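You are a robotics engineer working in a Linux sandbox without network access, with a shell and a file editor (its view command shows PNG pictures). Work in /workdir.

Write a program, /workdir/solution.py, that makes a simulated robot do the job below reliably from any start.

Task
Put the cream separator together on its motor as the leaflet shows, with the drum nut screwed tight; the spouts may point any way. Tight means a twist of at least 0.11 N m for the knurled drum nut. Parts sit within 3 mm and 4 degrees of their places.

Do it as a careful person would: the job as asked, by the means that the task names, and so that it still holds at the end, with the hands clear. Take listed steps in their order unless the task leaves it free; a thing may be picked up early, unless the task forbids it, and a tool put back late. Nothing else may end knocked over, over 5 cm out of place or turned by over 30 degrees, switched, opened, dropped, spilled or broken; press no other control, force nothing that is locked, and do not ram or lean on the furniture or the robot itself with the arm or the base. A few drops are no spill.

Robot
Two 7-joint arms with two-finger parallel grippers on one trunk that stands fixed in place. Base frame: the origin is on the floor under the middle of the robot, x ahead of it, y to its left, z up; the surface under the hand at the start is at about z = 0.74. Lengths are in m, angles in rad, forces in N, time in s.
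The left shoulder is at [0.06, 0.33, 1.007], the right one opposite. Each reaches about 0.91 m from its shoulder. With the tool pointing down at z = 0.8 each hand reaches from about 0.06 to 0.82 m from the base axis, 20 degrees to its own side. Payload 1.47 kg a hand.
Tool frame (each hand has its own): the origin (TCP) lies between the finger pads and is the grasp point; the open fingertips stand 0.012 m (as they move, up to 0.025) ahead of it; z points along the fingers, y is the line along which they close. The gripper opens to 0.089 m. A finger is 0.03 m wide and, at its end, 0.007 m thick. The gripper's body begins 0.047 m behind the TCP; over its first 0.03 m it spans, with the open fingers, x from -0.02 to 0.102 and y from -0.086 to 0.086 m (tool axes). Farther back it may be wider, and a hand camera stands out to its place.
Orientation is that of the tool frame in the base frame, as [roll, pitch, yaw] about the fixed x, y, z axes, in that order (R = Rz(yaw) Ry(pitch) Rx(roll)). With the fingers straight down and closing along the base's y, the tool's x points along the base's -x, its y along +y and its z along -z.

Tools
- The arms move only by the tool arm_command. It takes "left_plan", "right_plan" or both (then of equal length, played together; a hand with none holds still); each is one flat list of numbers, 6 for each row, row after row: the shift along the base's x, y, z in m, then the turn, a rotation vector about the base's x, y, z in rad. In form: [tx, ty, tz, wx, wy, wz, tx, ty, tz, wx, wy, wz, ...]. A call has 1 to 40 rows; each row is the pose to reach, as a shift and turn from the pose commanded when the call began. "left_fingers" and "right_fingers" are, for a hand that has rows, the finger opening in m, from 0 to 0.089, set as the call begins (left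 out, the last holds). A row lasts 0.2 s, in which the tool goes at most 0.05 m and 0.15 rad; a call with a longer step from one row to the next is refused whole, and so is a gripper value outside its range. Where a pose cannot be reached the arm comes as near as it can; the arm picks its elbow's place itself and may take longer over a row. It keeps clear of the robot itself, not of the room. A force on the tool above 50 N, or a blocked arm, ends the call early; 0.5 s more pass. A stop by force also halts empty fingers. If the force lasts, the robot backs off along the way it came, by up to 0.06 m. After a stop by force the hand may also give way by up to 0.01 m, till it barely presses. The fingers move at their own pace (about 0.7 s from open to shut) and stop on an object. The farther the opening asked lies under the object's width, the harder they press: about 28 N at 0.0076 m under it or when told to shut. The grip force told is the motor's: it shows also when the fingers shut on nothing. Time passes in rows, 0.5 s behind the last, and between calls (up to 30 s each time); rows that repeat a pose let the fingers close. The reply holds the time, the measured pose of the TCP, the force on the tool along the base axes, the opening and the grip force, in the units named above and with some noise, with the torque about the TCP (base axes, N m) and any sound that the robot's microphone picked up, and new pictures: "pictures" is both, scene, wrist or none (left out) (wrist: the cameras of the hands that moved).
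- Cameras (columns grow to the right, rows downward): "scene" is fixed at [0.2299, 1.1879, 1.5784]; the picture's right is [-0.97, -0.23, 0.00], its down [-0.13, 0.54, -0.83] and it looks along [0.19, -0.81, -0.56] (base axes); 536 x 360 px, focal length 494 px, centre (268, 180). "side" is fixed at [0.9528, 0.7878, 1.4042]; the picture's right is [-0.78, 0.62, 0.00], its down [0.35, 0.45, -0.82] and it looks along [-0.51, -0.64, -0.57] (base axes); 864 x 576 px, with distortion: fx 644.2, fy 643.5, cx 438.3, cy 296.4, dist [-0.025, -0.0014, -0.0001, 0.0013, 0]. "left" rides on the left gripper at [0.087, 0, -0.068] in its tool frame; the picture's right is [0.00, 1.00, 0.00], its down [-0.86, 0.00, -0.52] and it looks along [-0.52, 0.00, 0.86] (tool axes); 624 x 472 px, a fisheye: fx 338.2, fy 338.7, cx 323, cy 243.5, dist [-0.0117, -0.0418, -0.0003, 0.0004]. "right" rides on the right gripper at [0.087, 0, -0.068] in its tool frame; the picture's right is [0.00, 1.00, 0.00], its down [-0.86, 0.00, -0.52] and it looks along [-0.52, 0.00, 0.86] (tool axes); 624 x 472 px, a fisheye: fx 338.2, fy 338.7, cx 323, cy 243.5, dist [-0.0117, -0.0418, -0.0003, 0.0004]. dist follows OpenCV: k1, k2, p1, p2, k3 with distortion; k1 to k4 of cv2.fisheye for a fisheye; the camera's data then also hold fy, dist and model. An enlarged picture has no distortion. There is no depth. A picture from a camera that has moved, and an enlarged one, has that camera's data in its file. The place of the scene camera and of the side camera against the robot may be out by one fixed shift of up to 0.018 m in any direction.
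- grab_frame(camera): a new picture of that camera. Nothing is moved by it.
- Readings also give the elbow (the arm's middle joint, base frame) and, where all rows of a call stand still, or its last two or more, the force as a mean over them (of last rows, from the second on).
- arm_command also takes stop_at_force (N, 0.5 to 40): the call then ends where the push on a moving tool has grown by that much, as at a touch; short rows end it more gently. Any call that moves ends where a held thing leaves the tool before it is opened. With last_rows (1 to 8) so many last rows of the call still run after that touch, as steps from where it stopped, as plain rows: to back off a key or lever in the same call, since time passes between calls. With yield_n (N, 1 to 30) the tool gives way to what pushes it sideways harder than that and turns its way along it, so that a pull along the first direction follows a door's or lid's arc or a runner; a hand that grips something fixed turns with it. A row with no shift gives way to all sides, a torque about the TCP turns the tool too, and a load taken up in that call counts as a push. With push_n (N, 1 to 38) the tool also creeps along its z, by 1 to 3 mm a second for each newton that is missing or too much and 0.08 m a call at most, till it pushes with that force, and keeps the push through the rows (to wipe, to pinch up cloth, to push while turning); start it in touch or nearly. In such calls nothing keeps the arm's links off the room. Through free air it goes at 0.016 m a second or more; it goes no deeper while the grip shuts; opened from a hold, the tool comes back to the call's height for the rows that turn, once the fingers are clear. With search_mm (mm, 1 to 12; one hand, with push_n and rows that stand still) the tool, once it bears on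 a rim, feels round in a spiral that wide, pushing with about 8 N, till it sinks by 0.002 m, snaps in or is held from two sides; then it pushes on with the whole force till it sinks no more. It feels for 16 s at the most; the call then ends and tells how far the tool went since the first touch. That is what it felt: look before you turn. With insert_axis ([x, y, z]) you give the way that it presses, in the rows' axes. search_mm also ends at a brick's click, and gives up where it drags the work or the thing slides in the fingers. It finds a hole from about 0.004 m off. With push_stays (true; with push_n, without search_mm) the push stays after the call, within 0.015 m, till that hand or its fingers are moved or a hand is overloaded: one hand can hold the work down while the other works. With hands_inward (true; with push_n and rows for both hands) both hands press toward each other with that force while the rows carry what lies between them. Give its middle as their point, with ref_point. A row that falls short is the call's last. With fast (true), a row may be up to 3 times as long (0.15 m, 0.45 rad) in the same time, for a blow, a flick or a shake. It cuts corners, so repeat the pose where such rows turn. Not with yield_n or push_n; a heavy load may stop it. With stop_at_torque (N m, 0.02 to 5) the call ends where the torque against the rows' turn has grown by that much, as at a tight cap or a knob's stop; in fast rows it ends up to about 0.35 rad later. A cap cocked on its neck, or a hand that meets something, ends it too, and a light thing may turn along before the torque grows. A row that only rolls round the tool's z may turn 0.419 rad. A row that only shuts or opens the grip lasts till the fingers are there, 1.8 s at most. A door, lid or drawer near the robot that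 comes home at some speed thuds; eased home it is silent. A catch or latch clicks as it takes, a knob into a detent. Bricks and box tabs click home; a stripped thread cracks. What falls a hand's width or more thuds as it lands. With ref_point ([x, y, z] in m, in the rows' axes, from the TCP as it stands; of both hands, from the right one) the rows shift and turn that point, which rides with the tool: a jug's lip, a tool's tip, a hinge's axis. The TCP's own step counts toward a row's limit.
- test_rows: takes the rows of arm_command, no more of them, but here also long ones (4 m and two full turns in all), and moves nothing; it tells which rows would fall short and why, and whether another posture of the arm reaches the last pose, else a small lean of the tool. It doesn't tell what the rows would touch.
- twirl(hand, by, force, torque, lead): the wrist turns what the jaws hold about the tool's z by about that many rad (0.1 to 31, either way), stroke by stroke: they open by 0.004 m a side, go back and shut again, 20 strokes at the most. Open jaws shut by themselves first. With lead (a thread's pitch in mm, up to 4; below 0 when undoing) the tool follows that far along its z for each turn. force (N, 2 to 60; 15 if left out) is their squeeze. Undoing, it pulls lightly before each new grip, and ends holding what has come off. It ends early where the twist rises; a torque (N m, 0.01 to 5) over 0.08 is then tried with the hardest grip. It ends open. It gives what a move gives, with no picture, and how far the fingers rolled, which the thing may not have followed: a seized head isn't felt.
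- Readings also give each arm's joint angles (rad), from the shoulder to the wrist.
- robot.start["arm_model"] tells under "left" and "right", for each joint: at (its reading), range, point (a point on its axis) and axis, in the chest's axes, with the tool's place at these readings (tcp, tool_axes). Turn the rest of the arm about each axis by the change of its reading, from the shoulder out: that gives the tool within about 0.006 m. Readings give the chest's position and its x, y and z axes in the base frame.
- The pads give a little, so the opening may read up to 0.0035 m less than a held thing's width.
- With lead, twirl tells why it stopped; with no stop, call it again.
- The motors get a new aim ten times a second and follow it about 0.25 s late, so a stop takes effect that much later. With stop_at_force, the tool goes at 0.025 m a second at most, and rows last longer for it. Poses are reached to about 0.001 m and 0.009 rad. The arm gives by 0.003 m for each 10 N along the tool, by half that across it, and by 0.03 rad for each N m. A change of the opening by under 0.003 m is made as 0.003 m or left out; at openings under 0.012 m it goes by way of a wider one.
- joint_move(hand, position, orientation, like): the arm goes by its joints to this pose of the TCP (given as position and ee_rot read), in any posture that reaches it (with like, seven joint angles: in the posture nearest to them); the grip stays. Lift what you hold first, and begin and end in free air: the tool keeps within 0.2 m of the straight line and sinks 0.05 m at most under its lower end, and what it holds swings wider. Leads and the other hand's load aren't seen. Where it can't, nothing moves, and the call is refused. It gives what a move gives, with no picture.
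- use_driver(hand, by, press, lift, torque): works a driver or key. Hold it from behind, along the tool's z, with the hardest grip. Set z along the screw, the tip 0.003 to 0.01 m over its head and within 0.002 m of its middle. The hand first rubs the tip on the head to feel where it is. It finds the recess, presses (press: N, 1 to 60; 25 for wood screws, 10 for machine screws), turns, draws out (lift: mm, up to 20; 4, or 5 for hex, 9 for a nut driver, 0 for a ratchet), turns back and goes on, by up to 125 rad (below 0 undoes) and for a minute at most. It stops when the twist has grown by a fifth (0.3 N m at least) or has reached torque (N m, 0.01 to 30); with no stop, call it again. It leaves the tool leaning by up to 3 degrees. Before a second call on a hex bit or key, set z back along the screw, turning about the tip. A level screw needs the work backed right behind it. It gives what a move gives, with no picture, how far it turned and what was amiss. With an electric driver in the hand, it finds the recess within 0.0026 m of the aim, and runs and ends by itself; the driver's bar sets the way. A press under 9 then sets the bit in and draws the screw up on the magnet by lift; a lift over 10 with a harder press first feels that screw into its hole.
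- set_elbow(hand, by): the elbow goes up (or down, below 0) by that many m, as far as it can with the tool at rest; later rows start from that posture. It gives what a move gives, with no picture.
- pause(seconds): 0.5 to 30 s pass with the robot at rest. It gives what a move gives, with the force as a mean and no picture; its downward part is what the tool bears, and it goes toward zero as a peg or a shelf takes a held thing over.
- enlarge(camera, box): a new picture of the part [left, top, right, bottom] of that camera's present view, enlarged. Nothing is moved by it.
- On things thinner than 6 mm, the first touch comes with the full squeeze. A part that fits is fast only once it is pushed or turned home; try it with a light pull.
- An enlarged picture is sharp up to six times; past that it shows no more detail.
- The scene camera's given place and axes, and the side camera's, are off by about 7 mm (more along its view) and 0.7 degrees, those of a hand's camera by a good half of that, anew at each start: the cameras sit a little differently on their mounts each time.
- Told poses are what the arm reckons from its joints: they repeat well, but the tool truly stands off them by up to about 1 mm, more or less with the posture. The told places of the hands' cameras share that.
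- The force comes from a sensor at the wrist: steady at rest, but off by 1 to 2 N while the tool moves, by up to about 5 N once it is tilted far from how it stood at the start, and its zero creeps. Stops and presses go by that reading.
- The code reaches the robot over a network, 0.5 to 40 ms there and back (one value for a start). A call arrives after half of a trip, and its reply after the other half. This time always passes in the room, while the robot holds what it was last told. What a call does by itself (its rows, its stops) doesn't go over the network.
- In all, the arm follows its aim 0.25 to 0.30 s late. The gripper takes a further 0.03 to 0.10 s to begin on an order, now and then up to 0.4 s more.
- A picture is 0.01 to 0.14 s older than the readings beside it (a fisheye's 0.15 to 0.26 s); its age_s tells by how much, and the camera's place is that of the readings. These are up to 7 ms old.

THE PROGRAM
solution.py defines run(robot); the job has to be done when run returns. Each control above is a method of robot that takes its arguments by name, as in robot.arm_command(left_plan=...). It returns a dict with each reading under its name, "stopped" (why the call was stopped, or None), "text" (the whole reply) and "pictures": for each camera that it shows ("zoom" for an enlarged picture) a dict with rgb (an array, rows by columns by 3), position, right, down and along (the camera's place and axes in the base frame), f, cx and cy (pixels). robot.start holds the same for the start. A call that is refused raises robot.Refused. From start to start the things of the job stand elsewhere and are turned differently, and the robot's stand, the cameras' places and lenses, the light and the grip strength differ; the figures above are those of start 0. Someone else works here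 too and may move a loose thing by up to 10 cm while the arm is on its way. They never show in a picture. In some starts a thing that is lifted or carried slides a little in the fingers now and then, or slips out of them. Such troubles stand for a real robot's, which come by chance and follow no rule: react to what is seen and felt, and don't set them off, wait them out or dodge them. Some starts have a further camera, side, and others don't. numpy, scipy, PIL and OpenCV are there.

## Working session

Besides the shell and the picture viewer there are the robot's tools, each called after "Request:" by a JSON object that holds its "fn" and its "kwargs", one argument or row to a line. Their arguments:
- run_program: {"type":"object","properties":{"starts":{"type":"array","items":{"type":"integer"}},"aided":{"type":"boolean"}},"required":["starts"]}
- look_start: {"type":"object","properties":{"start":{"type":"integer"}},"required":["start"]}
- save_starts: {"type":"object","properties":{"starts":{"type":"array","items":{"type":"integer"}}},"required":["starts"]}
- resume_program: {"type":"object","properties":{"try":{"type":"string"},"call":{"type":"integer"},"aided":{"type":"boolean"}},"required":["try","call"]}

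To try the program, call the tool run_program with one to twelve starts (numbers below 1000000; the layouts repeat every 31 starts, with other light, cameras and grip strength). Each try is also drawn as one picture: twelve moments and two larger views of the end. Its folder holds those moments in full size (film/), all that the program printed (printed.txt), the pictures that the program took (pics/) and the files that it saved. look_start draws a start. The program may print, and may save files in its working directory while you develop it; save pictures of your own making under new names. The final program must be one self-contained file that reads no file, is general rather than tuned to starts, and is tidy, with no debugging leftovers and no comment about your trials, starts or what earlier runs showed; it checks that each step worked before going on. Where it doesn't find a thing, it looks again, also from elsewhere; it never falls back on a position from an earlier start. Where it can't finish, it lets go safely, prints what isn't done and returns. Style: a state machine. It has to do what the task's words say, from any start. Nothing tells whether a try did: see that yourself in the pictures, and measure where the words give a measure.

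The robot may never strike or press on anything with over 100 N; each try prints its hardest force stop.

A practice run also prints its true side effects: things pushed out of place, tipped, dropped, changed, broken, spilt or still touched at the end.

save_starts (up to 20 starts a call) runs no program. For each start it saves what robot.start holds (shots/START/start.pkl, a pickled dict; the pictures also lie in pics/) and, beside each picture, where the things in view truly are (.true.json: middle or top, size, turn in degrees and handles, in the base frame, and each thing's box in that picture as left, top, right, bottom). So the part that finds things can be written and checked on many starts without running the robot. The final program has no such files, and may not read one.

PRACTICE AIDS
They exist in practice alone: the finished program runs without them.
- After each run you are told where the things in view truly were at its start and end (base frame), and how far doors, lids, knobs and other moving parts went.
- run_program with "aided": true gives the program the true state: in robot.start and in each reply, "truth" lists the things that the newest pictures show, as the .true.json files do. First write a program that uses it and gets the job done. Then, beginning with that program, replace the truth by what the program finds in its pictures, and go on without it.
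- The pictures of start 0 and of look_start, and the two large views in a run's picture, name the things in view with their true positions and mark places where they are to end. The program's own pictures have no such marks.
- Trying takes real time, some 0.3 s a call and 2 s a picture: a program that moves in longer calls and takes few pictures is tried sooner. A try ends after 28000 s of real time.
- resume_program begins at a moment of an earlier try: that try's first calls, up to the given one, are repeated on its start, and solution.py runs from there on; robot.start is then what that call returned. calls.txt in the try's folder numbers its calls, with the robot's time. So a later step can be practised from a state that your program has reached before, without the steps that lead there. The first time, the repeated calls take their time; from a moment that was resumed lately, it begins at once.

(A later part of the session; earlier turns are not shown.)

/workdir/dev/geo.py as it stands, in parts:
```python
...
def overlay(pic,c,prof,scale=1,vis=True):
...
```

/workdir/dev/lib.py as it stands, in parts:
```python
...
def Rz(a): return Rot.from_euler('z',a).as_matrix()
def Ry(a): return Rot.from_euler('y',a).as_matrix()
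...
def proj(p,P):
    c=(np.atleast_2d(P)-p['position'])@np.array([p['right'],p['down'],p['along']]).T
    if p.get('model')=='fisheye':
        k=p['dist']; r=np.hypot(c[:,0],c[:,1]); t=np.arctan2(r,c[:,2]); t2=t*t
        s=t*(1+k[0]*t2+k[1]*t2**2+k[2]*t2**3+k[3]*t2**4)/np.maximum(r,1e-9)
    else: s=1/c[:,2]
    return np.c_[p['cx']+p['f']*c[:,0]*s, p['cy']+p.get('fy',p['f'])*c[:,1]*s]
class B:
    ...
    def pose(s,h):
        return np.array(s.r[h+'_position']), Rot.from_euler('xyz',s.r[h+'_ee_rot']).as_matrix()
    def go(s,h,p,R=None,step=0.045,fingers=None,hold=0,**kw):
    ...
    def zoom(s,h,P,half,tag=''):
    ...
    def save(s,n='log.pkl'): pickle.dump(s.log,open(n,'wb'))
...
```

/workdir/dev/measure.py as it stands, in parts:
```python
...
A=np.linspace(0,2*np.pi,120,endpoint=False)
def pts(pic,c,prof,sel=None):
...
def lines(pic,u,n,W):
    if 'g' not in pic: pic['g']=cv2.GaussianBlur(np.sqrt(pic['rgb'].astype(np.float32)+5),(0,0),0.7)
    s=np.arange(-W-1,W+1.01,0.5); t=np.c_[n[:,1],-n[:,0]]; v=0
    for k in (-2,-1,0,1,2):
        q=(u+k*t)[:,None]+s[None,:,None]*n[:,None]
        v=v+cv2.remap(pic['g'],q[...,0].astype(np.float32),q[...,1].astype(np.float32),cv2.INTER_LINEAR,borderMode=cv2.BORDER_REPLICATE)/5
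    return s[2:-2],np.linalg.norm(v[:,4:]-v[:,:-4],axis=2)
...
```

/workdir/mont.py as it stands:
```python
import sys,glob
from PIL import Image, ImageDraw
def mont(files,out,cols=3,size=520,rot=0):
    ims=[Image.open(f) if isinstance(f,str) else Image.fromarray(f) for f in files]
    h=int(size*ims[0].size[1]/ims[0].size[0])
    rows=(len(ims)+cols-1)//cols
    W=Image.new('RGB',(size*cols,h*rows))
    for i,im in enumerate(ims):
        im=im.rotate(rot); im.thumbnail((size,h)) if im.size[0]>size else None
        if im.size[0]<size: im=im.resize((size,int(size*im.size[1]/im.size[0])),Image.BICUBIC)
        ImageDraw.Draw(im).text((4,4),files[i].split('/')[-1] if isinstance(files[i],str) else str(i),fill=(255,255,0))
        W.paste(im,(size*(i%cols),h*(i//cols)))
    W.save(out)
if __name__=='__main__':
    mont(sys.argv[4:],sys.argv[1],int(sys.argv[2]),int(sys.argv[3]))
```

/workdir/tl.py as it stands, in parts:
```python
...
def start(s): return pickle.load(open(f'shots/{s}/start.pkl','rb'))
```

View /workdir/pics/o.png

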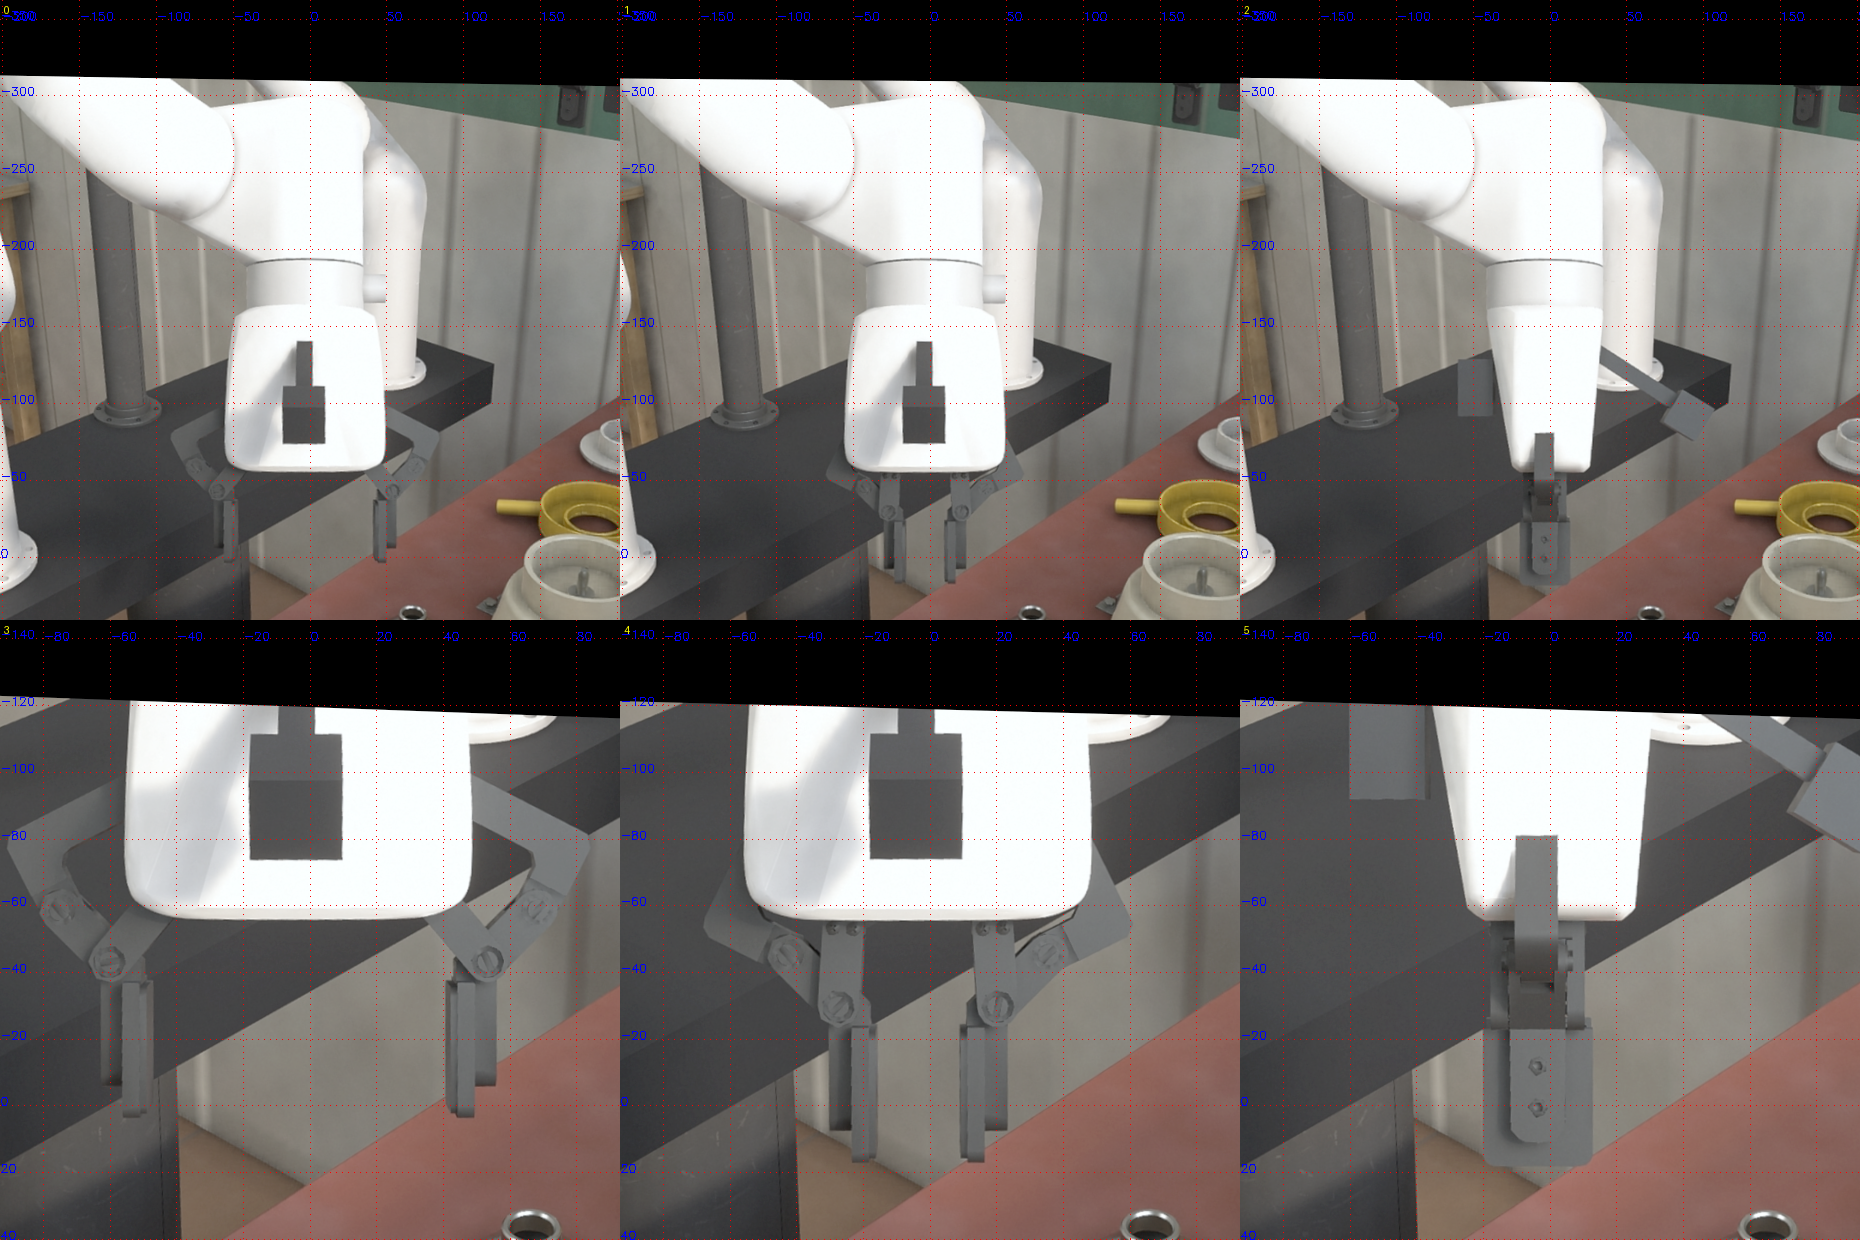

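```bash
cd /workdir
cat > dev/ba.py <<'E'
import sys; sys.path.insert(0,'/workdir/dev'); sys.path.insert(0,'/workdir')
from measure import *
from scipy.sparse import lil_matrix
G2=dict(
cone=[(30.5,0),(12.8,17.4),(12.8,23.3),(12.1,24.3),(10.5,24.3),(9.5,23.2),(9.5,15.3)],
hood=[(35.5,0),(35.5,29.2),(15.5,49.1),(15.5,56.1),(14.8,57.2),(10.5,57.2),(9.5,56.1),(9.5,48.5)],
nut=[(15.6,0),(15.6,12),(14.9,13),(10.3,13),(9.4,12),(9.4,1)],
base=[(36,0.5),(36,7.5),(32.1,8.4),(12.5,8.5),(12.5,23.8),(11.7,24.7),(8.9,24.7),(9,73.6),(7.5,75.7),(0,75.7)],
skim=[(58.2,6),(58.3,32),(56.1,32),(55.2,9),(41.4,9),(41.4,19),(39.2,19),(39.2,6)],
cream=[(58.2,6),(58.3,32),(56.1,32),(55.2,9),(31.4,9),(31.4,19),(29,19),(29,6)],
chamber=[(58,6),(58,9),(36.2,9.4),(36.2,34),(33.5,34),(33,9.4),(2.7,9.4)],
float=[(28.3,0.5),(28.5,11.7),(27,13),(0,13)],
hopper=[(75,35.5),(75,58),(73.6,57.7),(73.7,36.6),(40,9.6),(10.5,9.8),(10.3,25.5),(6.9,25.7),(5.5,24.2),(5.5,10)],
motor=[(77,8),(52.2,65),(52.2,96.5),(48,96.5),(46.5,94),(46.8,59),(12.3,59),(12.3,63),(4.7,63),(4.7,87),(3.3,89),(0,89)],
block=[(24,0),(24,19),(23.2,20),(6.7,20),(5.7,18.8),(5.6,5)])
TRUE=dict(cone=(.448,.264),nut=(.544,.17),hood=(.706,.204),skim=(.594-.0335*np.cos(.1745),.455-.0335*np.sin(.1745)),motor=(.585,.02),base=(.727,-.027),cream=(.475-.024*np.cos(2.775),-.152-.024*np.sin(2.775)),chamber=(.441,-.344),float=(.775,-.245),hopper=(.639,-.35),block=(.685,-.13))
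LL=[l for l in L+pickle.load(open('/workdir/runs/005_start0/log.pkl','rb')) if l['tag'] in G2]
names=list(G2); off=np.cumsum([0]+[2*len(G2[n]) for n in names])
def corr(pic,d):
    q=dict(pic); A=np.array([pic['right'],pic['down'],pic['along']]).T
    q['position']=pic['position']+A@d[:3]/1000; A=A@Rot.from_rotvec(d[3:6]/1000).as_matrix()
    q['right'],q['down'],q['along']=A.T; return q
nL=len(LL)
def unpack(x):
    return dict(left=x[:6],right=x[6:12]),{n:np.r_[x[12+2*i:14+2*i]/1000,0.74] for i,n in enumerate(names)},{n:x[12+2*len(names):][off[i]:off[i+1]].reshape(-1,2)/1000 for i,n in enumerate(names)},x[-3*nL:].reshape(-1,3)/1000
x=np.r_[np.zeros(12),np.array([TRUE[n] for n in names]).ravel()*1000,np.concatenate([np.ravel(G2[n]) for n in names]),np.zeros(3*nL)]; x0=x.copy()
for l in LL: lines(l['pic'],np.zeros((1,2)),np.array([[1.,0]]),2)
# coarse: per picture shift -> hand-eye
H,C,P,E=unpack(x); obs=[]
for l in LL:
    pic=l['pic']; c=C[l['tag']]; prof=P[l['tag']]; sel,u,n=pts(pic,c,prof); s,g=lines(pic,u,n,80); g=g/(g+0.5)
    g=cv2.GaussianBlur(g,(0,1),3,sigmaY=0.01); w=prof[sel[:,0].astype(int),0]
    D=np.mgrid[-55:56,-55:56].reshape(2,-1).T; k=np.clip(np.round((D@n.T+80)*2).astype(int),0,len(s)-1)
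    d=D[(g[np.arange(len(u))[None],k]@w).argmax()]; m=c+[0,0,prof[:,1].max()*0.8]; obs.append((m,proj(pic,m)[0]+d))
x[:12]=least_squares(lambda y:np.concatenate([proj(corr(l['pic'],y[:6] if l['hand']=='left' else y[6:]),m)[0]-u for l,(m,u) in zip(LL,obs)]+[y/3]),np.zeros(12),loss='soft_l1').x
print(x[:12])
for it,W in enumerate((8,6,5,4,4,3,3,2,2,1.5)):
    H,C,P,E=unpack(x); M=[]
    for l,e in zip(LL,E):
        pic=corr(l['pic'],H[l['hand']]); sel,u,n=pts(pic,C[l['tag']]+e,P[l['tag']]); s,g=lines(pic,u,n,W*2)
        pk=np.zeros_like(g); pk[:,1:-1]=g[:,1:-1]*((g[:,1:-1]>g[:,2:])&(g[:,1:-1]>=g[:,:-2]))
        sc=pk/(pk+0.5)*np.exp(-0.5*(s/W)**2); k=sc.argmax(1); w=sc.max(1)*(pk[np.arange(len(k)),k]>0.15)*((u>3)&(u<620)).all(1)
        M.append((sel,u+n*s[k][:,None],n,w))
    wp=np.r_[np.full(12,0.3),np.full(2*len(names),3.),np.full(off[-1],1.0 if it>1 else 100),np.full(3*nL,5.)]
    def res(x):
        H,C,P,E=unpack(x)
        return np.concatenate([((pts(corr(l['pic'],H[l['hand']]),C[l['tag']]+e,P[l['tag']],sel)[1]-q)*n).sum(1)*w for l,e,(sel,q,n,w) in zip(LL,E,M)])
    for _ in range(2):
        r=res(x); J=np.array([res(x+1e-3*np.eye(len(x))[i])-r for i in range(len(x))]).T*1e3 if _==0 else J
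        w=1/(1+(r/0.7)**2)
        x=x-np.linalg.solve(J.T@(J*w[:,None])+np.diag(wp**2),J.T@(r*w)+wp**2*(x-x0))
H,C,P,E=unpack(x); print(H)
for n in names: print(n,((C[n][:2]-TRUE[n])*1000).round(1),[tuple(p) for p in (P[n]*1000).round(1).tolist()]); print('      ',[(e*1000).round(1).tolist() for l,e in zip(LL,E) if l['tag']==n])
pickle.dump((H,C,P),open('/workdir/dev/ba.pkl','wb'))
ims=[overlay(corr(l['pic'],H[l['hand']]),C[l['tag']]+e,P[l['tag']]) for l,e in zip(LL,E)]
I=[i for i,l in enumerate(LL) if l['tag']=='motor']; K=[i for i,l in enumerate(LL) if l['tag']=='chamber']
mont([ims[I[3]],LL[I[10]]['pic']['rgb'],ims[K[-1]]],'/workdir/pics/o.png',3,624)
E
time python3 dev/ba.py
```

```text
[  6.38   0.45  -1.66  -4.63 -23.69   0.99   0.57   3.89   4.72  10.03  -8.62 -11.17]
{'left': array([  5.63,   0.9 ,  -1.06,  -2.98, -22.  ,   6.42]), 'right': array([-1.57,  1.38,  5.45, -0.13, -0.93, -5.52])}
cone [-0.2  0.1] [(31.3, -0.5), (13.3, 17.7), (13.0, 23.5), (12.6, 24.7), (10.8, 24.7), (9.8, 23.6), (9.7, 15.7)]
       [[-0.1, -0.2, -0.1], [-0.2, 0.2, 0.5], [0.2, -0.0, -0.3]]
hood [-0.1 -1.1] [(35.4, 0.1), (35.7, 29.8), (16.2, 50.7), (15.4, 56.0), (15.2, 57.8), (10.5, 57.5), (9.9, 56.6), (10.1, 48.4)]
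       [[-0.3, -1.2, -0.1], [0.1, 0.8, 0.2], [0.1, -0.0, 0.0]]
nut [-0.7  0. ] [(15.7, 0.1), (15.8, 12.0), (15.5, 13.2), (10.6, 13.3), (9.6, 12.3), (10.0, 0.6)]
       [[-0.1, -0.4, -0.2], [-0.2, 0.7, 0.0], [0.0, -0.3, 0.2]]
base [1.2 0.7] [(36.0, 0.3), (36.2, 7.0), (32.3, 7.9), (12.6, 8.5), (12.5, 23.4), (11.8, 24.3), (9.0, 24.3), (9.3, 73.3), (7.6, 75.6), (0.0, 75.7)]
       [[0.9, -0.6, 0.6], [-0.4, 0.8, -0.5], [-0.1, 0.1, -0.1]]
skim [-0.  -0.6] [(57.7, 5.3), (58.4, 31.7), (56.4, 31.8), (55.0, 8.6), (41.1, 10.1), (41.1, 18.6), (38.7, 19.1), (39.5, 5.8)]
       [[-0.0, 0.5, 0.0], [0.1, 0.2, -0.2], [-0.1, -0.9, 0.1]]
cream [ 0.6 -0.4] [(58.1, 7.0), (58.1, 32.3), (55.9, 32.3), (55.0, 9.1), (31.7, 9.1), (31.3, 19.3), (28.9, 19.1), (29.0, 6.2)]
       [[0.4, -0.2, 0.1], [-0.4, -0.3, -0.1], [0.2, 0.3, 0.2]]
chamber [ 0.9 -0.3] [(58.1, 5.3), (58.3, 9.6), (36.7, 8.8), (36.9, 32.9), (32.9, 32.5), (33.1, 10.6), (2.8, 9.8)]
       [[0.2, 0.1, -0.1], [-0.1, -1.0, 0.0], [0.1, 0.9, -0.4], [-0.7, 0.2, 0.2], [0.6, 0.0, 0.1], [0.2, -0.3, 0.1]]
float [-0.2  0.1] [(27.9, 1.2), (28.4, 12.6), (26.9, 14.1), (0.0, 13.0)]
       [[-0.1, -0.8, 0.0], [0.1, -0.7, -0.1], [0.0, 1.5, 0.2]]
hopper [0.7 0.4] [(75.6, 37.3), (75.1, 58.3), (73.8, 57.9), (73.9, 36.6), (40.1, 9.6), (10.9, 10.1), (10.1, 25.7), (7.0, 26.1), (5.6, 24.2), (5.6, 11.0)]
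       [[-0.5, -1.1, -0.5], [0.5, 0.9, 1.1], [0.1, 0.3, 0.1], [0.3, 0.3, -0.3], [0.2, -0.4, 0.0], [-0.3, 0.1, -0.3]]
motor [-0.1  0.9] [(76.9, 6.9), (51.6, 63.2), (52.3, 96.1), (47.9, 95.7), (46.3, 94.5), (46.8, 59.5), (11.8, 57.3), (12.3, 64.4), (4.4, 63.4), (4.5, 86.9), (3.2, 88.9), (0.0, 89.0)]
       [[-0.5, 0.4, 0.0], [-0.4, 0.8, -0.3], [-0.0, 0.8, 0.0], [-0.4, -0.4, 0.1], [0.2, -0.2, 0.2], [0.6, -0.5, -0.3], [-0.4, 0.2, 0.1], [-0.1, -0.7, 0.1], [0.6, -0.5, 0.2], [0.0, -0.3, -0.1], [0.4, 0.6, -0.6], [0.2, -0.2, -0.1], [0.1, 0.9, -0.0], [-0.1, -0.2, 0.1], [-0.2, -0.4, 0.0], [0.1, 0.1, 0.0], [-0.5, 0.1, 0.0], [0.4, -0.5, -0.1], [-0.1, 0.3, 0.5]]
block [ 0.3 -0.3] [(24.0, 0.4), (24.0, 19.6), (23.3, 21.0), (6.7, 20.3), (5.7, 19.4), (5.8, 5.1)]
       [[-0.2, -0.3, 0.0], [0.2, -0.1, 0.1], [0.0, 0.2, 0.0]]
real	1m2.352s
user	1m8.622s
sys	0m5.101s
```

View /workdir/pics/o.png

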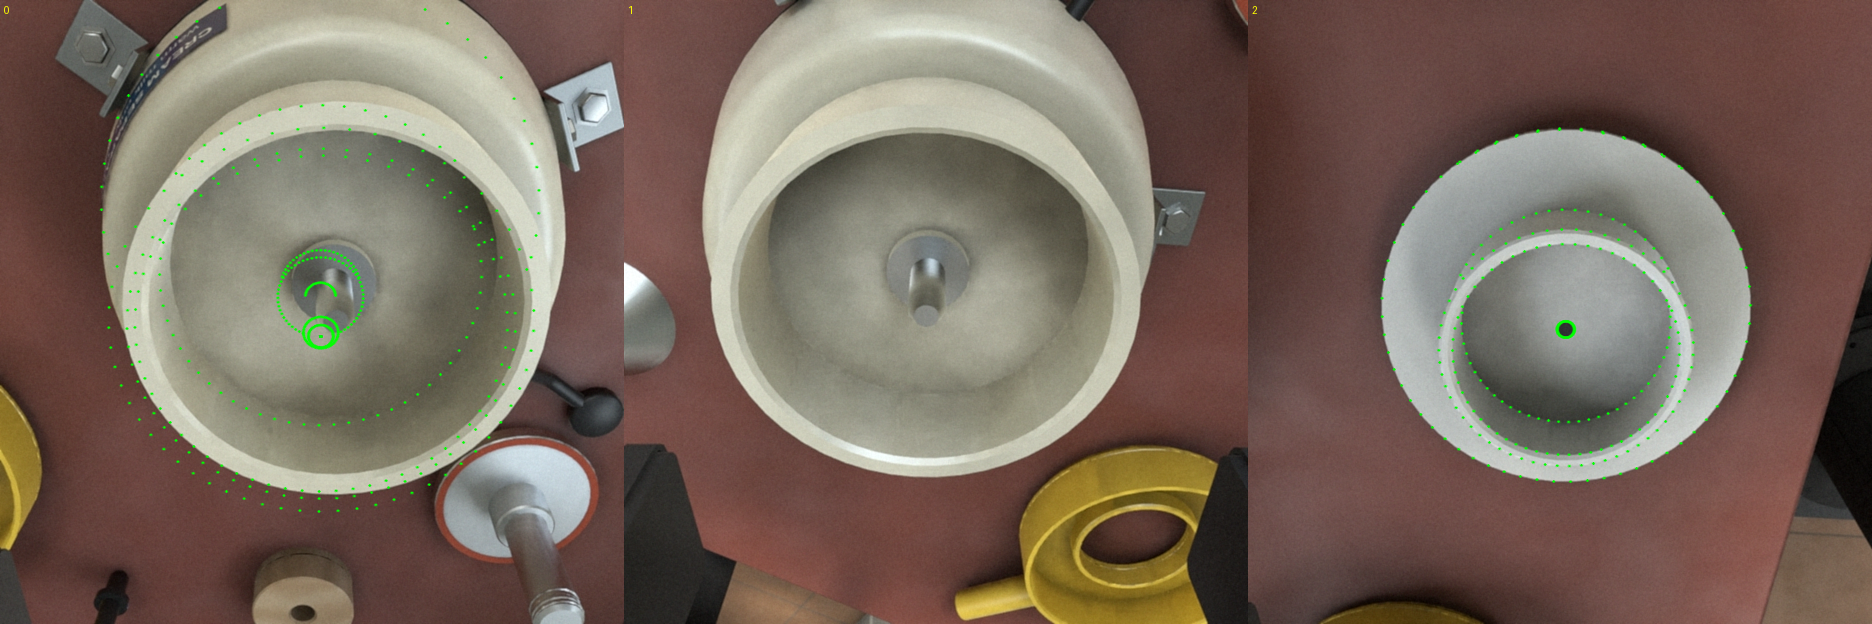

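```bash
cd /workdir; cat > dev/e3.py <<'E'
def RT(phi,lean=0): return Rz(phi)@Ry(-lean)@np.diag([1.,-1,-1])
class Kin:
    def __init__(s,m):
        s.at=np.array(m['at']); s.pt=np.array(m['point']); s.ax=np.array(m['axis']); s.ax/=np.linalg.norm(s.ax,axis=1)[:,None]
        s.tcp=np.array(m['tcp']); s.R0=np.array(m['tool_axes']).T; s.o=np.array([0,0,1.007])
    def fk(s,q):
        R=np.eye(3); t=s.o.copy(); P=[];A=[]
        for Q,p,a in zip(Rot.from_rotvec(s.ax*(q-s.at)[:,None]).as_matrix(),s.pt,s.ax):
            P.append(R@p+t); A.append(R@a); t=t+R@(p-Q@p); R=R@Q
        return R@s.tcp+t,R@s.R0,np.array(P),np.array(A)
    def ik(s,p,phi,lean):
        th=np.arctan2(p[1]-s.pt[0,1],p[0]-s.pt[0,0]); g=s.ax[0,2]
        q=np.array([g*th,0.3,0,1.7,0,1.0,g*(th-phi)]); Rt=RT(phi,lean); free=[0,1,3,4,5,6]
        for _ in range(30):
            t,R,P,A=s.fk(q); e=np.r_[p-t,0.3*Rot.from_matrix(Rt@R.T).as_rotvec()]
            if np.abs(e).max()<2e-4: return q
            J=np.c_[np.cross(A,t-P),0.3*A].T[:,free]
            d=np.linalg.solve(J.T@J+1e-4*np.eye(6),J.T@e); q[free]+=d*min(1,0.5/np.abs(d).max())
        return None
def run(robot):
    b=B(robot); K={h:Kin(robot.start['arm_model'][h]) for h in ('left','right')}
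    def jm(h,p,phi,lean=0):
        p=np.array(p,float); q=K[h].ik(p,phi,lean); t=b.r['time']
        try: b.r=robot.joint_move(hand=h,position=p.tolist(),orientation=Rot.from_matrix(RT(phi,lean)).as_euler('xyz').tolist(),like=q.tolist())
        except robot.Refused as e: print('REFUSED',e); return
        if b.r['stopped']: print('STOP',b.r['stopped'])
        a,R=b.pose(h); dt=b.r['time']-t; b.r=robot.pause(seconds=0.5); a2,R=b.pose(h)
        print(h[0],p.round(3),phi,lean,'dt %.1f'%dt,'err',((a-p)*1000).round(1),((a2-p)*1000).round(1),(Rot.from_matrix(R@RT(phi,lean).T).as_rotvec()*1000).round(0),'dq',(b.r[h+'_joint angles']-q).round(2))
    M=np.array([0.585,0.02,0.82])
    jm('left',[0.42,0.4,1.08],0); print(b.r['text']); jm('right',[0.42,-0.33,1.08],0)
    for h,sg in (('right',1),('left',-1)):
        jm(h,[0.55,0,1.0],0.6*sg)
        for phi,z,lean,off in ((2.2,0.93,0,0),(0.6,0.93,0,0),(-1.0,0.93,0,0),(-2.2,0.93,0,0),(-1.0,1.03,0,0.03),(0.6,1.0,0.4,0.03),(2.2,1.03,0,0.03),(2.2,0.95,-0.3,0),(0.6,0.89,0,0)):
            phi*=sg
            jm(h,[M[0]-off,M[1],z],phi,lean); b.zoom(h,M,0.075,'motor')
        jm(h,[0.55,0,1.0],0.6*sg)
        items=(('cream',[0.497,-0.16,0.76],0.075),('chamber',[0.441,-0.344,0.757],0.07),('hopper',[0.639,-0.35,0.769],0.09),('plug',[0.609,-0.179,0.772],0.04),('float',[0.775,-0.245,0.746],0.04),('base',[0.727,-0.027,0.778],0.05)) if h=='right' else (('cone',[0.448,0.264,0.752],0.04),('nut',[0.544,0.17,0.746],0.025),('hood',[0.706,0.204,0.768],0.05),('skim',[0.56,0.449,0.756],0.075))
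        for n,c,half in items:
            for phi,z in ((1.5,0.06),(0,0.1),(-1.5,0.06)):
                if n in('float','base'): jm(h,[c[0]-0.07,c[1]-(0.03 if n=='base' else 0),0.9],phi,0)
                else: jm(h,[c[0],c[1],c[2]+z+(0.03 if n in ('plug','hopper') else 0.02)],phi)
                b.zoom(h,np.array(c),half*1.1,n)
            p,R=b.pose(h); b.go(h,p+[-0.03,0,0.06])
        jm(h,[0.42,-0.35*sg,1.08],0)
    h='left'; jm(h,[0.55,0.3,0.9],0); c=np.array([0.55,0.3,0.9])
    for d in ([0,0,0],[0,0,0],[.0003,0,0],[.0003,0,0],[.0003,0,0],[0,.001,0],[0,.001,0],[0,-.001,0],[0,0,-.003],[0,0,-.003],[0,0,-.01],[0,0,-.01],[0,0,-.01],[0,0,0.036],[0,0,0]):
        c=c+d; b.r=robot.arm_command(left_plan=[*map(float,d),0.,0.,0.]*2); a,R=b.pose(h)
        print(d,((a-c)*1000).round(1),(Rot.from_matrix(R@RT(0).T).as_rotvec()*1000).round(0))
    b.save()
E
cat dev/lib.py dev/e3.py > solution.py
```

```text
(no output)
```

Request:
{"fn": "run_program", "kwargs": {
  "starts": [0]
}}

```text
start 0: the program ran to its end; ended at 236 s after 187 calls; force stops 0; side effects: none; picture: runs/006_start0/film.png
truly, at the start (base frame, m): drum base middle [0.727, -0.027, 0.778], turned -53.0 degrees; drum cone middle [0.448, 0.264, 0.752], turned -35.0 degrees; drum cone middle [0.461, 0.111, 0.752], turned 16.0 degrees; drum cone middle [0.401, 0.467, 0.752], turned 80.0 degrees; drum hood middle [0.706, 0.204, 0.768], turned 34.0 degrees; skim milk spout middle [0.594, 0.455, 0.756], turned 10.0 degrees; cream spout middle [0.475, -0.152, 0.756], turned 159.0 degrees; float chamber middle [0.441, -0.344, 0.757], turned -83.0 degrees; float middle [0.775, -0.245, 0.746], turned -176.0 degrees; milk hopper middle [0.639, -0.35, 0.769], turned -85.0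 degrees; hopper plug middle [0.609, -0.179, 0.772], turned -76.0 degrees; knurled drum nut middle [0.544, 0.17, 0.746], turned 122.0 degrees; round block middle [0.685, -0.13, 0.75], turned -90.0 degrees
truly, at the end (base frame, m): drum base middle [0.727, -0.027, 0.778], turned -53.0 degrees; drum cone middle [0.448, 0.264, 0.752], turned -35.0 degrees; drum cone middle [0.461, 0.111, 0.752], turned 16.0 degrees; drum cone middle [0.401, 0.467, 0.752], turned 80.0 degrees; drum hood middle [0.706, 0.204, 0.768], turned 34.0 degrees; skim milk spout middle [0.594, 0.455, 0.756], turned 10.0 degrees; cream spout middle [0.475, -0.152, 0.756], turned 159.0 degrees; float chamber middle [0.441, -0.344, 0.757], turned -83.0 degrees; float middle [0.775, -0.245, 0.746], turned -176.0 degrees; milk hopper middle [0.639, -0.35, 0.769], turned -85.0 degrees; hopper plug middle [0.609, -0.179, 0.772], turned -76.0 degrees; knurled drum nut middle [0.544, 0.17, 0.746], turned 122.0 degrees
[-0.  0.  0. -0. -0.  0.  0.]
l [0.448 0.264 0.832] 1.5 0 dt 2.6 err [-0.3  0.4  0.1] [0.2 0.1 0.3] [ 0.  4. -2.] dq [ 0.1  0.  -0.1 -0.  -0.   0.  -0. ]
l [0.448 0.264 0.872] 0 0 dt 2.6 err [-0.5 -0.2  0. ] [-0.4 -0.1  0. ] [-1. -3.  3.] dq [ 0.01 -0.   -0.01  0.   -0.   -0.01  0.01]
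l [0.448 0.264 0.832] -1.5 0 dt 2.5 err [-0.5  0.4  0.4] [-0.4  0.3  0.6] [-0.  2.  2.] dq [ 0.06 -0.   -0.06 -0.   -0.    0.    0.  ]
l [0.544 0.17  0.826] 1.5 0 dt 4.3 err [ 0.1 -0.1  0.2] [ 0.1 -0.3  0.1] [0. 4. 2.] dq [ 0.03  0.   -0.03 -0.    0.01  0.01 -0.01]
l [0.544 0.17  0.866] 0 0 dt 2.5 err [ 0.1 -0.5  0.3] [ 0.1 -0.5  0.1] [-0.  0.  0.] dq [-0.05  0.    0.05 -0.   -0.02  0.    0.01]
l [0.544 0.17  0.826] -1.5 0 dt 2.5 err [-0.4  0.3  0.4] [-0.1  0.2  0.7] [2. 2. 4.] dq [-0.05  0.    0.05 -0.   -0.02  0.01  0.02]
l [0.706 0.204 0.848] 1.5 0 dt 4.0 err [ 0.1  0.3 -0.3] [ 0.   0.2 -0. ] [-3.  2. -5.] dq [ 0.    0.   -0.   -0.    0.01  0.   -0.01]
l [0.706 0.204 0.888] 0 0 dt 2.5 err [0.  0.2 0.4] [-0.1  0.   0.2] [0. 0. 0.] dq [-0.01 -0.    0.01  0.   -0.01 -0.    0.01]
l [0.706 0.204 0.848] -1.5 0 dt 2.5 err [0.4 0.3 0.1] [0.3 0.2 0.5] [ 0. -0. -3.] dq [-0.01  0.    0.02 -0.   -0.02  0.    0.01]
l [0.56  0.449 0.836] 1.5 0 dt 3.7 err [ 0.2  0.4 -0. ] [0.4 0.2 0.1] [-3. -3.  3.] dq [ 0.01 -0.   -0.01  0.    0.01 -0.   -0.01]
l [0.56  0.449 0.876] 0 0 dt 2.5 err [ 0.5 -0.1  0.6] [ 0.2  0.  -0.1] [ 2. -2.  4.] dq [-0.04 -0.    0.04  0.   -0.02 -0.    0.01]
l [0.56  0.449 0.836] -1.5 0 dt 2.6 err [ 0.2  0.  -0. ] [0.3 0.  0.4] [-2.  1.  4.] dq [-0.03  0.    0.03 -0.   -0.01  0.    0.01]
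l [0.42 0.35 1.08] 0 0 dt 2.7 err [-0.1 -0.1  0.5] [ 0.1 -0.1  0.3] [-4.  0.  0.] dq [-0.01  0.    0.   -0.    0.    0.   -0.01]
l [0.55 0.3  0.9 ] 0 0 dt 1.5 err [0.2 0.  0.3] [0.  0.  0.2] [ 0. -2.  0.] dq [-0.07 -0.    0.07 -0.   -0.01 -0.    0.01]
[0, 0, 0] [0.  0.  0.1] [ 0. -2.  0.]
[0, 0, 0] [0.  0.  0.2] [ 0. -2.  0.]
[0.0003, 0, 0] [-0.3  0.   0.2] [ 0. -2.  0.]
[0.0003, 0, 0] [-0.6  0.   0.2] [ 0. -2.  0.]
[0.0003, 0, 0] [0.2 0.3 0.2] [ 0. -2.  0.]
[0, 0.001, 0] [0.2 0.4 0. ] [ 0. -2.  0.]
[0, 0.001, 0] [-0.1  0.2  0.2] [ 0. -2.  0.]
[0, -0.001, 0] [-0.2  0.1 -0.1] [ 0. -2.  0.]
[0, 0, -0.003] [-0.2  0.3 -0.1] [ 0. -2.  0.]
[0, 0, -0.003] [0.  0.2 0. ] [ 0. -2.  0.]
[0, 0, -0.01] [ 0.3  0.4 -0.1] [ 0. -2.  0.]
[0, 0, -0.01] [-0.4 -0.1  0.7] [0. 0. 0.]
[0, 0, -0.01] [0.  0.  0.1] [ 0. -2.  0.]
[0, 0, 0.036] [-0.5  0.   0.6] [ 0. -2.  0.]
[0, 0, 0] [-0.5  0.   0.3] [ 0. -2.  0.]
```

```bash
cd /workdir; sed -n '1,30p' runs/006_start0/printed.txt | cut -c1-170; grep -c REFUSED runs/006_start0/printed.txt
sed -i "s#LL=\[l for l in L+pickle.load(open('/workdir/runs/005_start0/log.pkl','rb'))#LL=[l for l in pickle.load(open('/workdir/runs/006_start0/log.pkl','rb'))#; /^block=/d; s/^\(motor=.*\]\),$/\1)/" dev/ba.py
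sed -i "s/np.full(3\*nL,5.)/np.full(3*nL,0.5 if it<5 else 5.)/; s/^mont(.*/mont([ims[I[0]],ims[I[7]],ims[K[-1]]]+[ims[[i for i,l in enumerate(LL) if l['tag']==n][0]] for n in ('skim','cream','hopper')],'\/workdir\/pics\/o.png',3,624)/" dev/ba.py; time python3 dev/ba.py
```

```text
l [0.42 0.4  1.08] 0 0 dt 3.4 err [-0.5  0.2  0. ] [-0.4 -0.1  0.2] [-4.  2.  0.] dq [ 0.02  0.   -0.02 -0.   -0.    0.    0.  ]
time: 4.4
left_position: [0.4196, 0.3999, 1.0802]
left_ee_rot: [3.138, 0.002, 0.0]
left_force: [0.0, 0.3, 0.0]
left_mean force: [0.05, 0.23, 0.03]
left_moment: [-0.04, 0.0, 0.0]
left_opening: 0.0888
left_grip_force: 0.1
left_joint angles: [-0.171, -0.377, -0.017, 2.089, -0.003, 1.431, -0.188]
left_elbow: [0.0019, 0.321, 1.2989]
right_position: [0.4274, -0.1777, 1.0725]
right_ee_rot: [-3.142, 0.003, -3.14]
right_force: [0.1, 0.0, 0.0]
right_mean force: [0.07, 0.04, 0.01]
right_moment: [0.0, 0.02, 0.0]
right_opening: 0.0888
right_grip_force: 0.0
right_joint angles: [1.454, -0.466, -0.841, 2.012, -0.346, 1.457, -2.435]
right_elbow: [0.0873, -0.4341, 1.2849]
chest position: [-0.0001, -0.0, 1.007]
chest axes: [[1.0, 0.0, 0.0], [0.0, 1.0, 0.0], [0.0, 0.0, 1.0]]
r [ 0.42 -0.33  1.08] 0 0 dt 3.5 err [ 0.4  0.2 -0.4] [ 0.4  0.4 -0.1] [ 2.  2. -0.] dq [-0.  0.  0. -0.  0.  0. -0.]
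r [0.55 0.   1.  ] 0.6 0 dt 1.9 err [-0.3  1.  -0.5] [ 0.1 -0.1  0.1] [-0. -3. -3.] dq [-0.02 -0.    0.02  0.   -0.01 -0.    0.01]
r [0.585 0.02  0.93 ] 2.2 0 dt 2.6 err [ 0.4  0.4 -0.2] [0.3 0.2 0. ] [-1.  1. -2.] dq [-0.01  0.    0.02 -0.01 -0.01  0.    0.01]
r [0.585 0.02  0.93 ] 0.6 0 dt 2.7 err [-0.1  0.3  0.8] [-0.2  0.3  0.7] [3. 2. 4.] dq [-0.01  0.    0.01 -0.   -0.    0.   -0.  ]
r [0.585 0.02  0.93 ] -1.0 0 dt 2.6 err [-0.1  0.1  0.3] [-0.1  0.1  0.3] [1. 2. 3.] dq [ 0.    0.   -0.01 -0.    0.01  0.   -0.01]
r [0.585 0.02  0.93 ] -2.2 0 dt 2.2 err [ 0.2  0.1 -0.2] [ 0.2  0.1 -0.2] [ 4. -1. -1.] dq [ 0.02 -0.   -0.03  0.    0.02 -0.01 -0.01]
r [0.555 0.02  1.03 ] -1.0 0 dt 2.2 err [-0.7  0.4  0.5] [-0.7  0.4  0.2] [ 5. -4. -5.] dq [-0.02 -0.01  0.03  0.01 -0.01 -0.01  0.01]
r [0.555 0.02  1.   ] 0.6 0.4 dt 2.6 err [ 0.  -0.3  0.2] [ 0.  -0.2  0.1] [ 3.  5. -1.] dq [-0.03  0.    0.03 -0.   -0.    0.    0.  ]
0
[-0.61  1.3  -2.67  2.01  4.97  0.98 -1.95  1.7   5.95 -0.75  3.45 -7.89]
{'left': array([ 0.33,  1.44, -2.13,  2.71,  0.93,  0.45]), 'right': array([-1.97,  0.33,  6.88, -5.56,  2.12, -7.08])}
cone [-0.5  0.1] [(31.6, -0.8), (13.4, 17.4), (12.8, 22.0), (12.6, 24.4), (10.9, 24.5), (9.8, 23.3), (9.8, 15.1)]
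       [[-0.1, -0.1, -0.3], [0.0, 0.2, 0.5], [-0.1, -0.0, -0.3]]
hood [-0.7 -0.6] [(36.6, -3.4), (37.0, 28.6), (16.1, 49.3), (16.1, 56.5), (15.3, 57.8), (11.0, 57.8), (9.9, 56.7), (9.9, 48.6)]
       [[-0.3, 0.2, 0.4], [0.1, -0.0, -0.9], [-0.1, -0.4, 0.4]]
nut [-0.4 -0.2] [(15.9, -0.2), (16.0, 11.5), (15.4, 13.2), (10.7, 13.1), (9.7, 12.1), (9.7, 0.8)]
       [[0.0, -0.0, -0.2], [0.0, -0.2, 0.4], [-0.2, 0.1, -0.2]]
base [0.8 0.3] [(35.5, 0.8), (35.9, 8.1), (32.0, 8.9), (12.4, 9.3), (12.5, 24.4), (11.7, 25.1), (8.8, 25.0), (9.4, 72.9), (7.5, 75.8), (0.0, 75.7)]
       [[0.3, 0.0, 0.2], [0.2, -0.1, -0.2], [-0.2, 0.2, 0.0]]
skim [-0.3 -0.7] [(57.5, 6.2), (58.2, 31.8), (57.1, 30.6), (57.1, 8.1), (41.6, 9.9), (41.2, 20.9), (40.6, 18.0), (40.5, 4.9)]
       [[-0.1, 0.3, 0.5], [0.1, -0.1, -1.0], [-0.1, -0.4, 0.4]]
cream [ 0.9 -0.1] [(57.7, 6.5), (57.8, 32.0), (55.7, 31.9), (54.7, 9.0), (31.9, 10.0), (31.1, 19.1), (28.8, 18.7), (28.8, 6.1)]
       [[0.5, -0.0, -0.0], [0.0, -0.2, 0.1], [-0.2, 0.2, -0.1]]
chamber [ 0.9 -0.1] [(57.8, 5.4), (58.0, 9.6), (36.8, 10.6), (36.0, 33.7), (33.5, 34.4), (32.9, 10.8), (2.8, 9.8)]
       [[0.4, 0.0, 0.2], [-0.1, -0.2, -0.1], [0.0, 0.1, -0.1]]
float [-0.3  0.2] [(28.3, 1.9), (28.4, 12.2), (26.9, 13.6), (0.0, 13.0)]
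       [[-0.4, -0.2, 0.1], [-0.2, 0.3, -0.1], [0.5, -0.0, 0.1]]
hopper [0.8 0.3] [(75.2, 35.7), (74.7, 58.4), (73.5, 57.9), (73.5, 36.9), (39.9, 9.9), (10.9, 10.5), (10.1, 25.9), (7.0, 26.3), (6.4, 22.3), (6.0, 10.1)]
       [[0.3, 0.1, 0.2], [-0.1, -0.1, 0.0], [0.1, 0.1, -0.2]]
motor [-0.   0.3] [(76.9, 8.6), (51.4, 63.2), (51.9, 95.5), (47.8, 96.2), (46.4, 94.3), (46.9, 58.1), (11.5, 58.2), (11.9, 62.9), (4.7, 61.2), (4.5, 87.2), (2.9, 89.3), (0.0, 89.0)]
       [[0.2, -0.2, -0.0], [0.1, -0.1, 0.2], [0.1, -0.6, -0.3], [0.3, -0.8, -0.4], [0.2, -0.1, -0.0], [-0.1, 0.4, 0.1], [0.1, -0.7, 0.3], [-0.0, -0.1, -0.1], [0.3, 0.1, -0.0], [-0.8, 0.4, -0.0], [0.1, 0.3, -0.2], [0.0, -0.2, -0.0], [0.1, 0.1, -0.2], [-0.4, 0.1, -0.0], [-0.3, 0.7, 0.1], [-0.4, 0.1, -0.1], [0.3, 0.2, 0.3], [0.1, 0.4, 0.1]]
real	0m47.624s
user	0m53.379s
sys	0m3.413s
```

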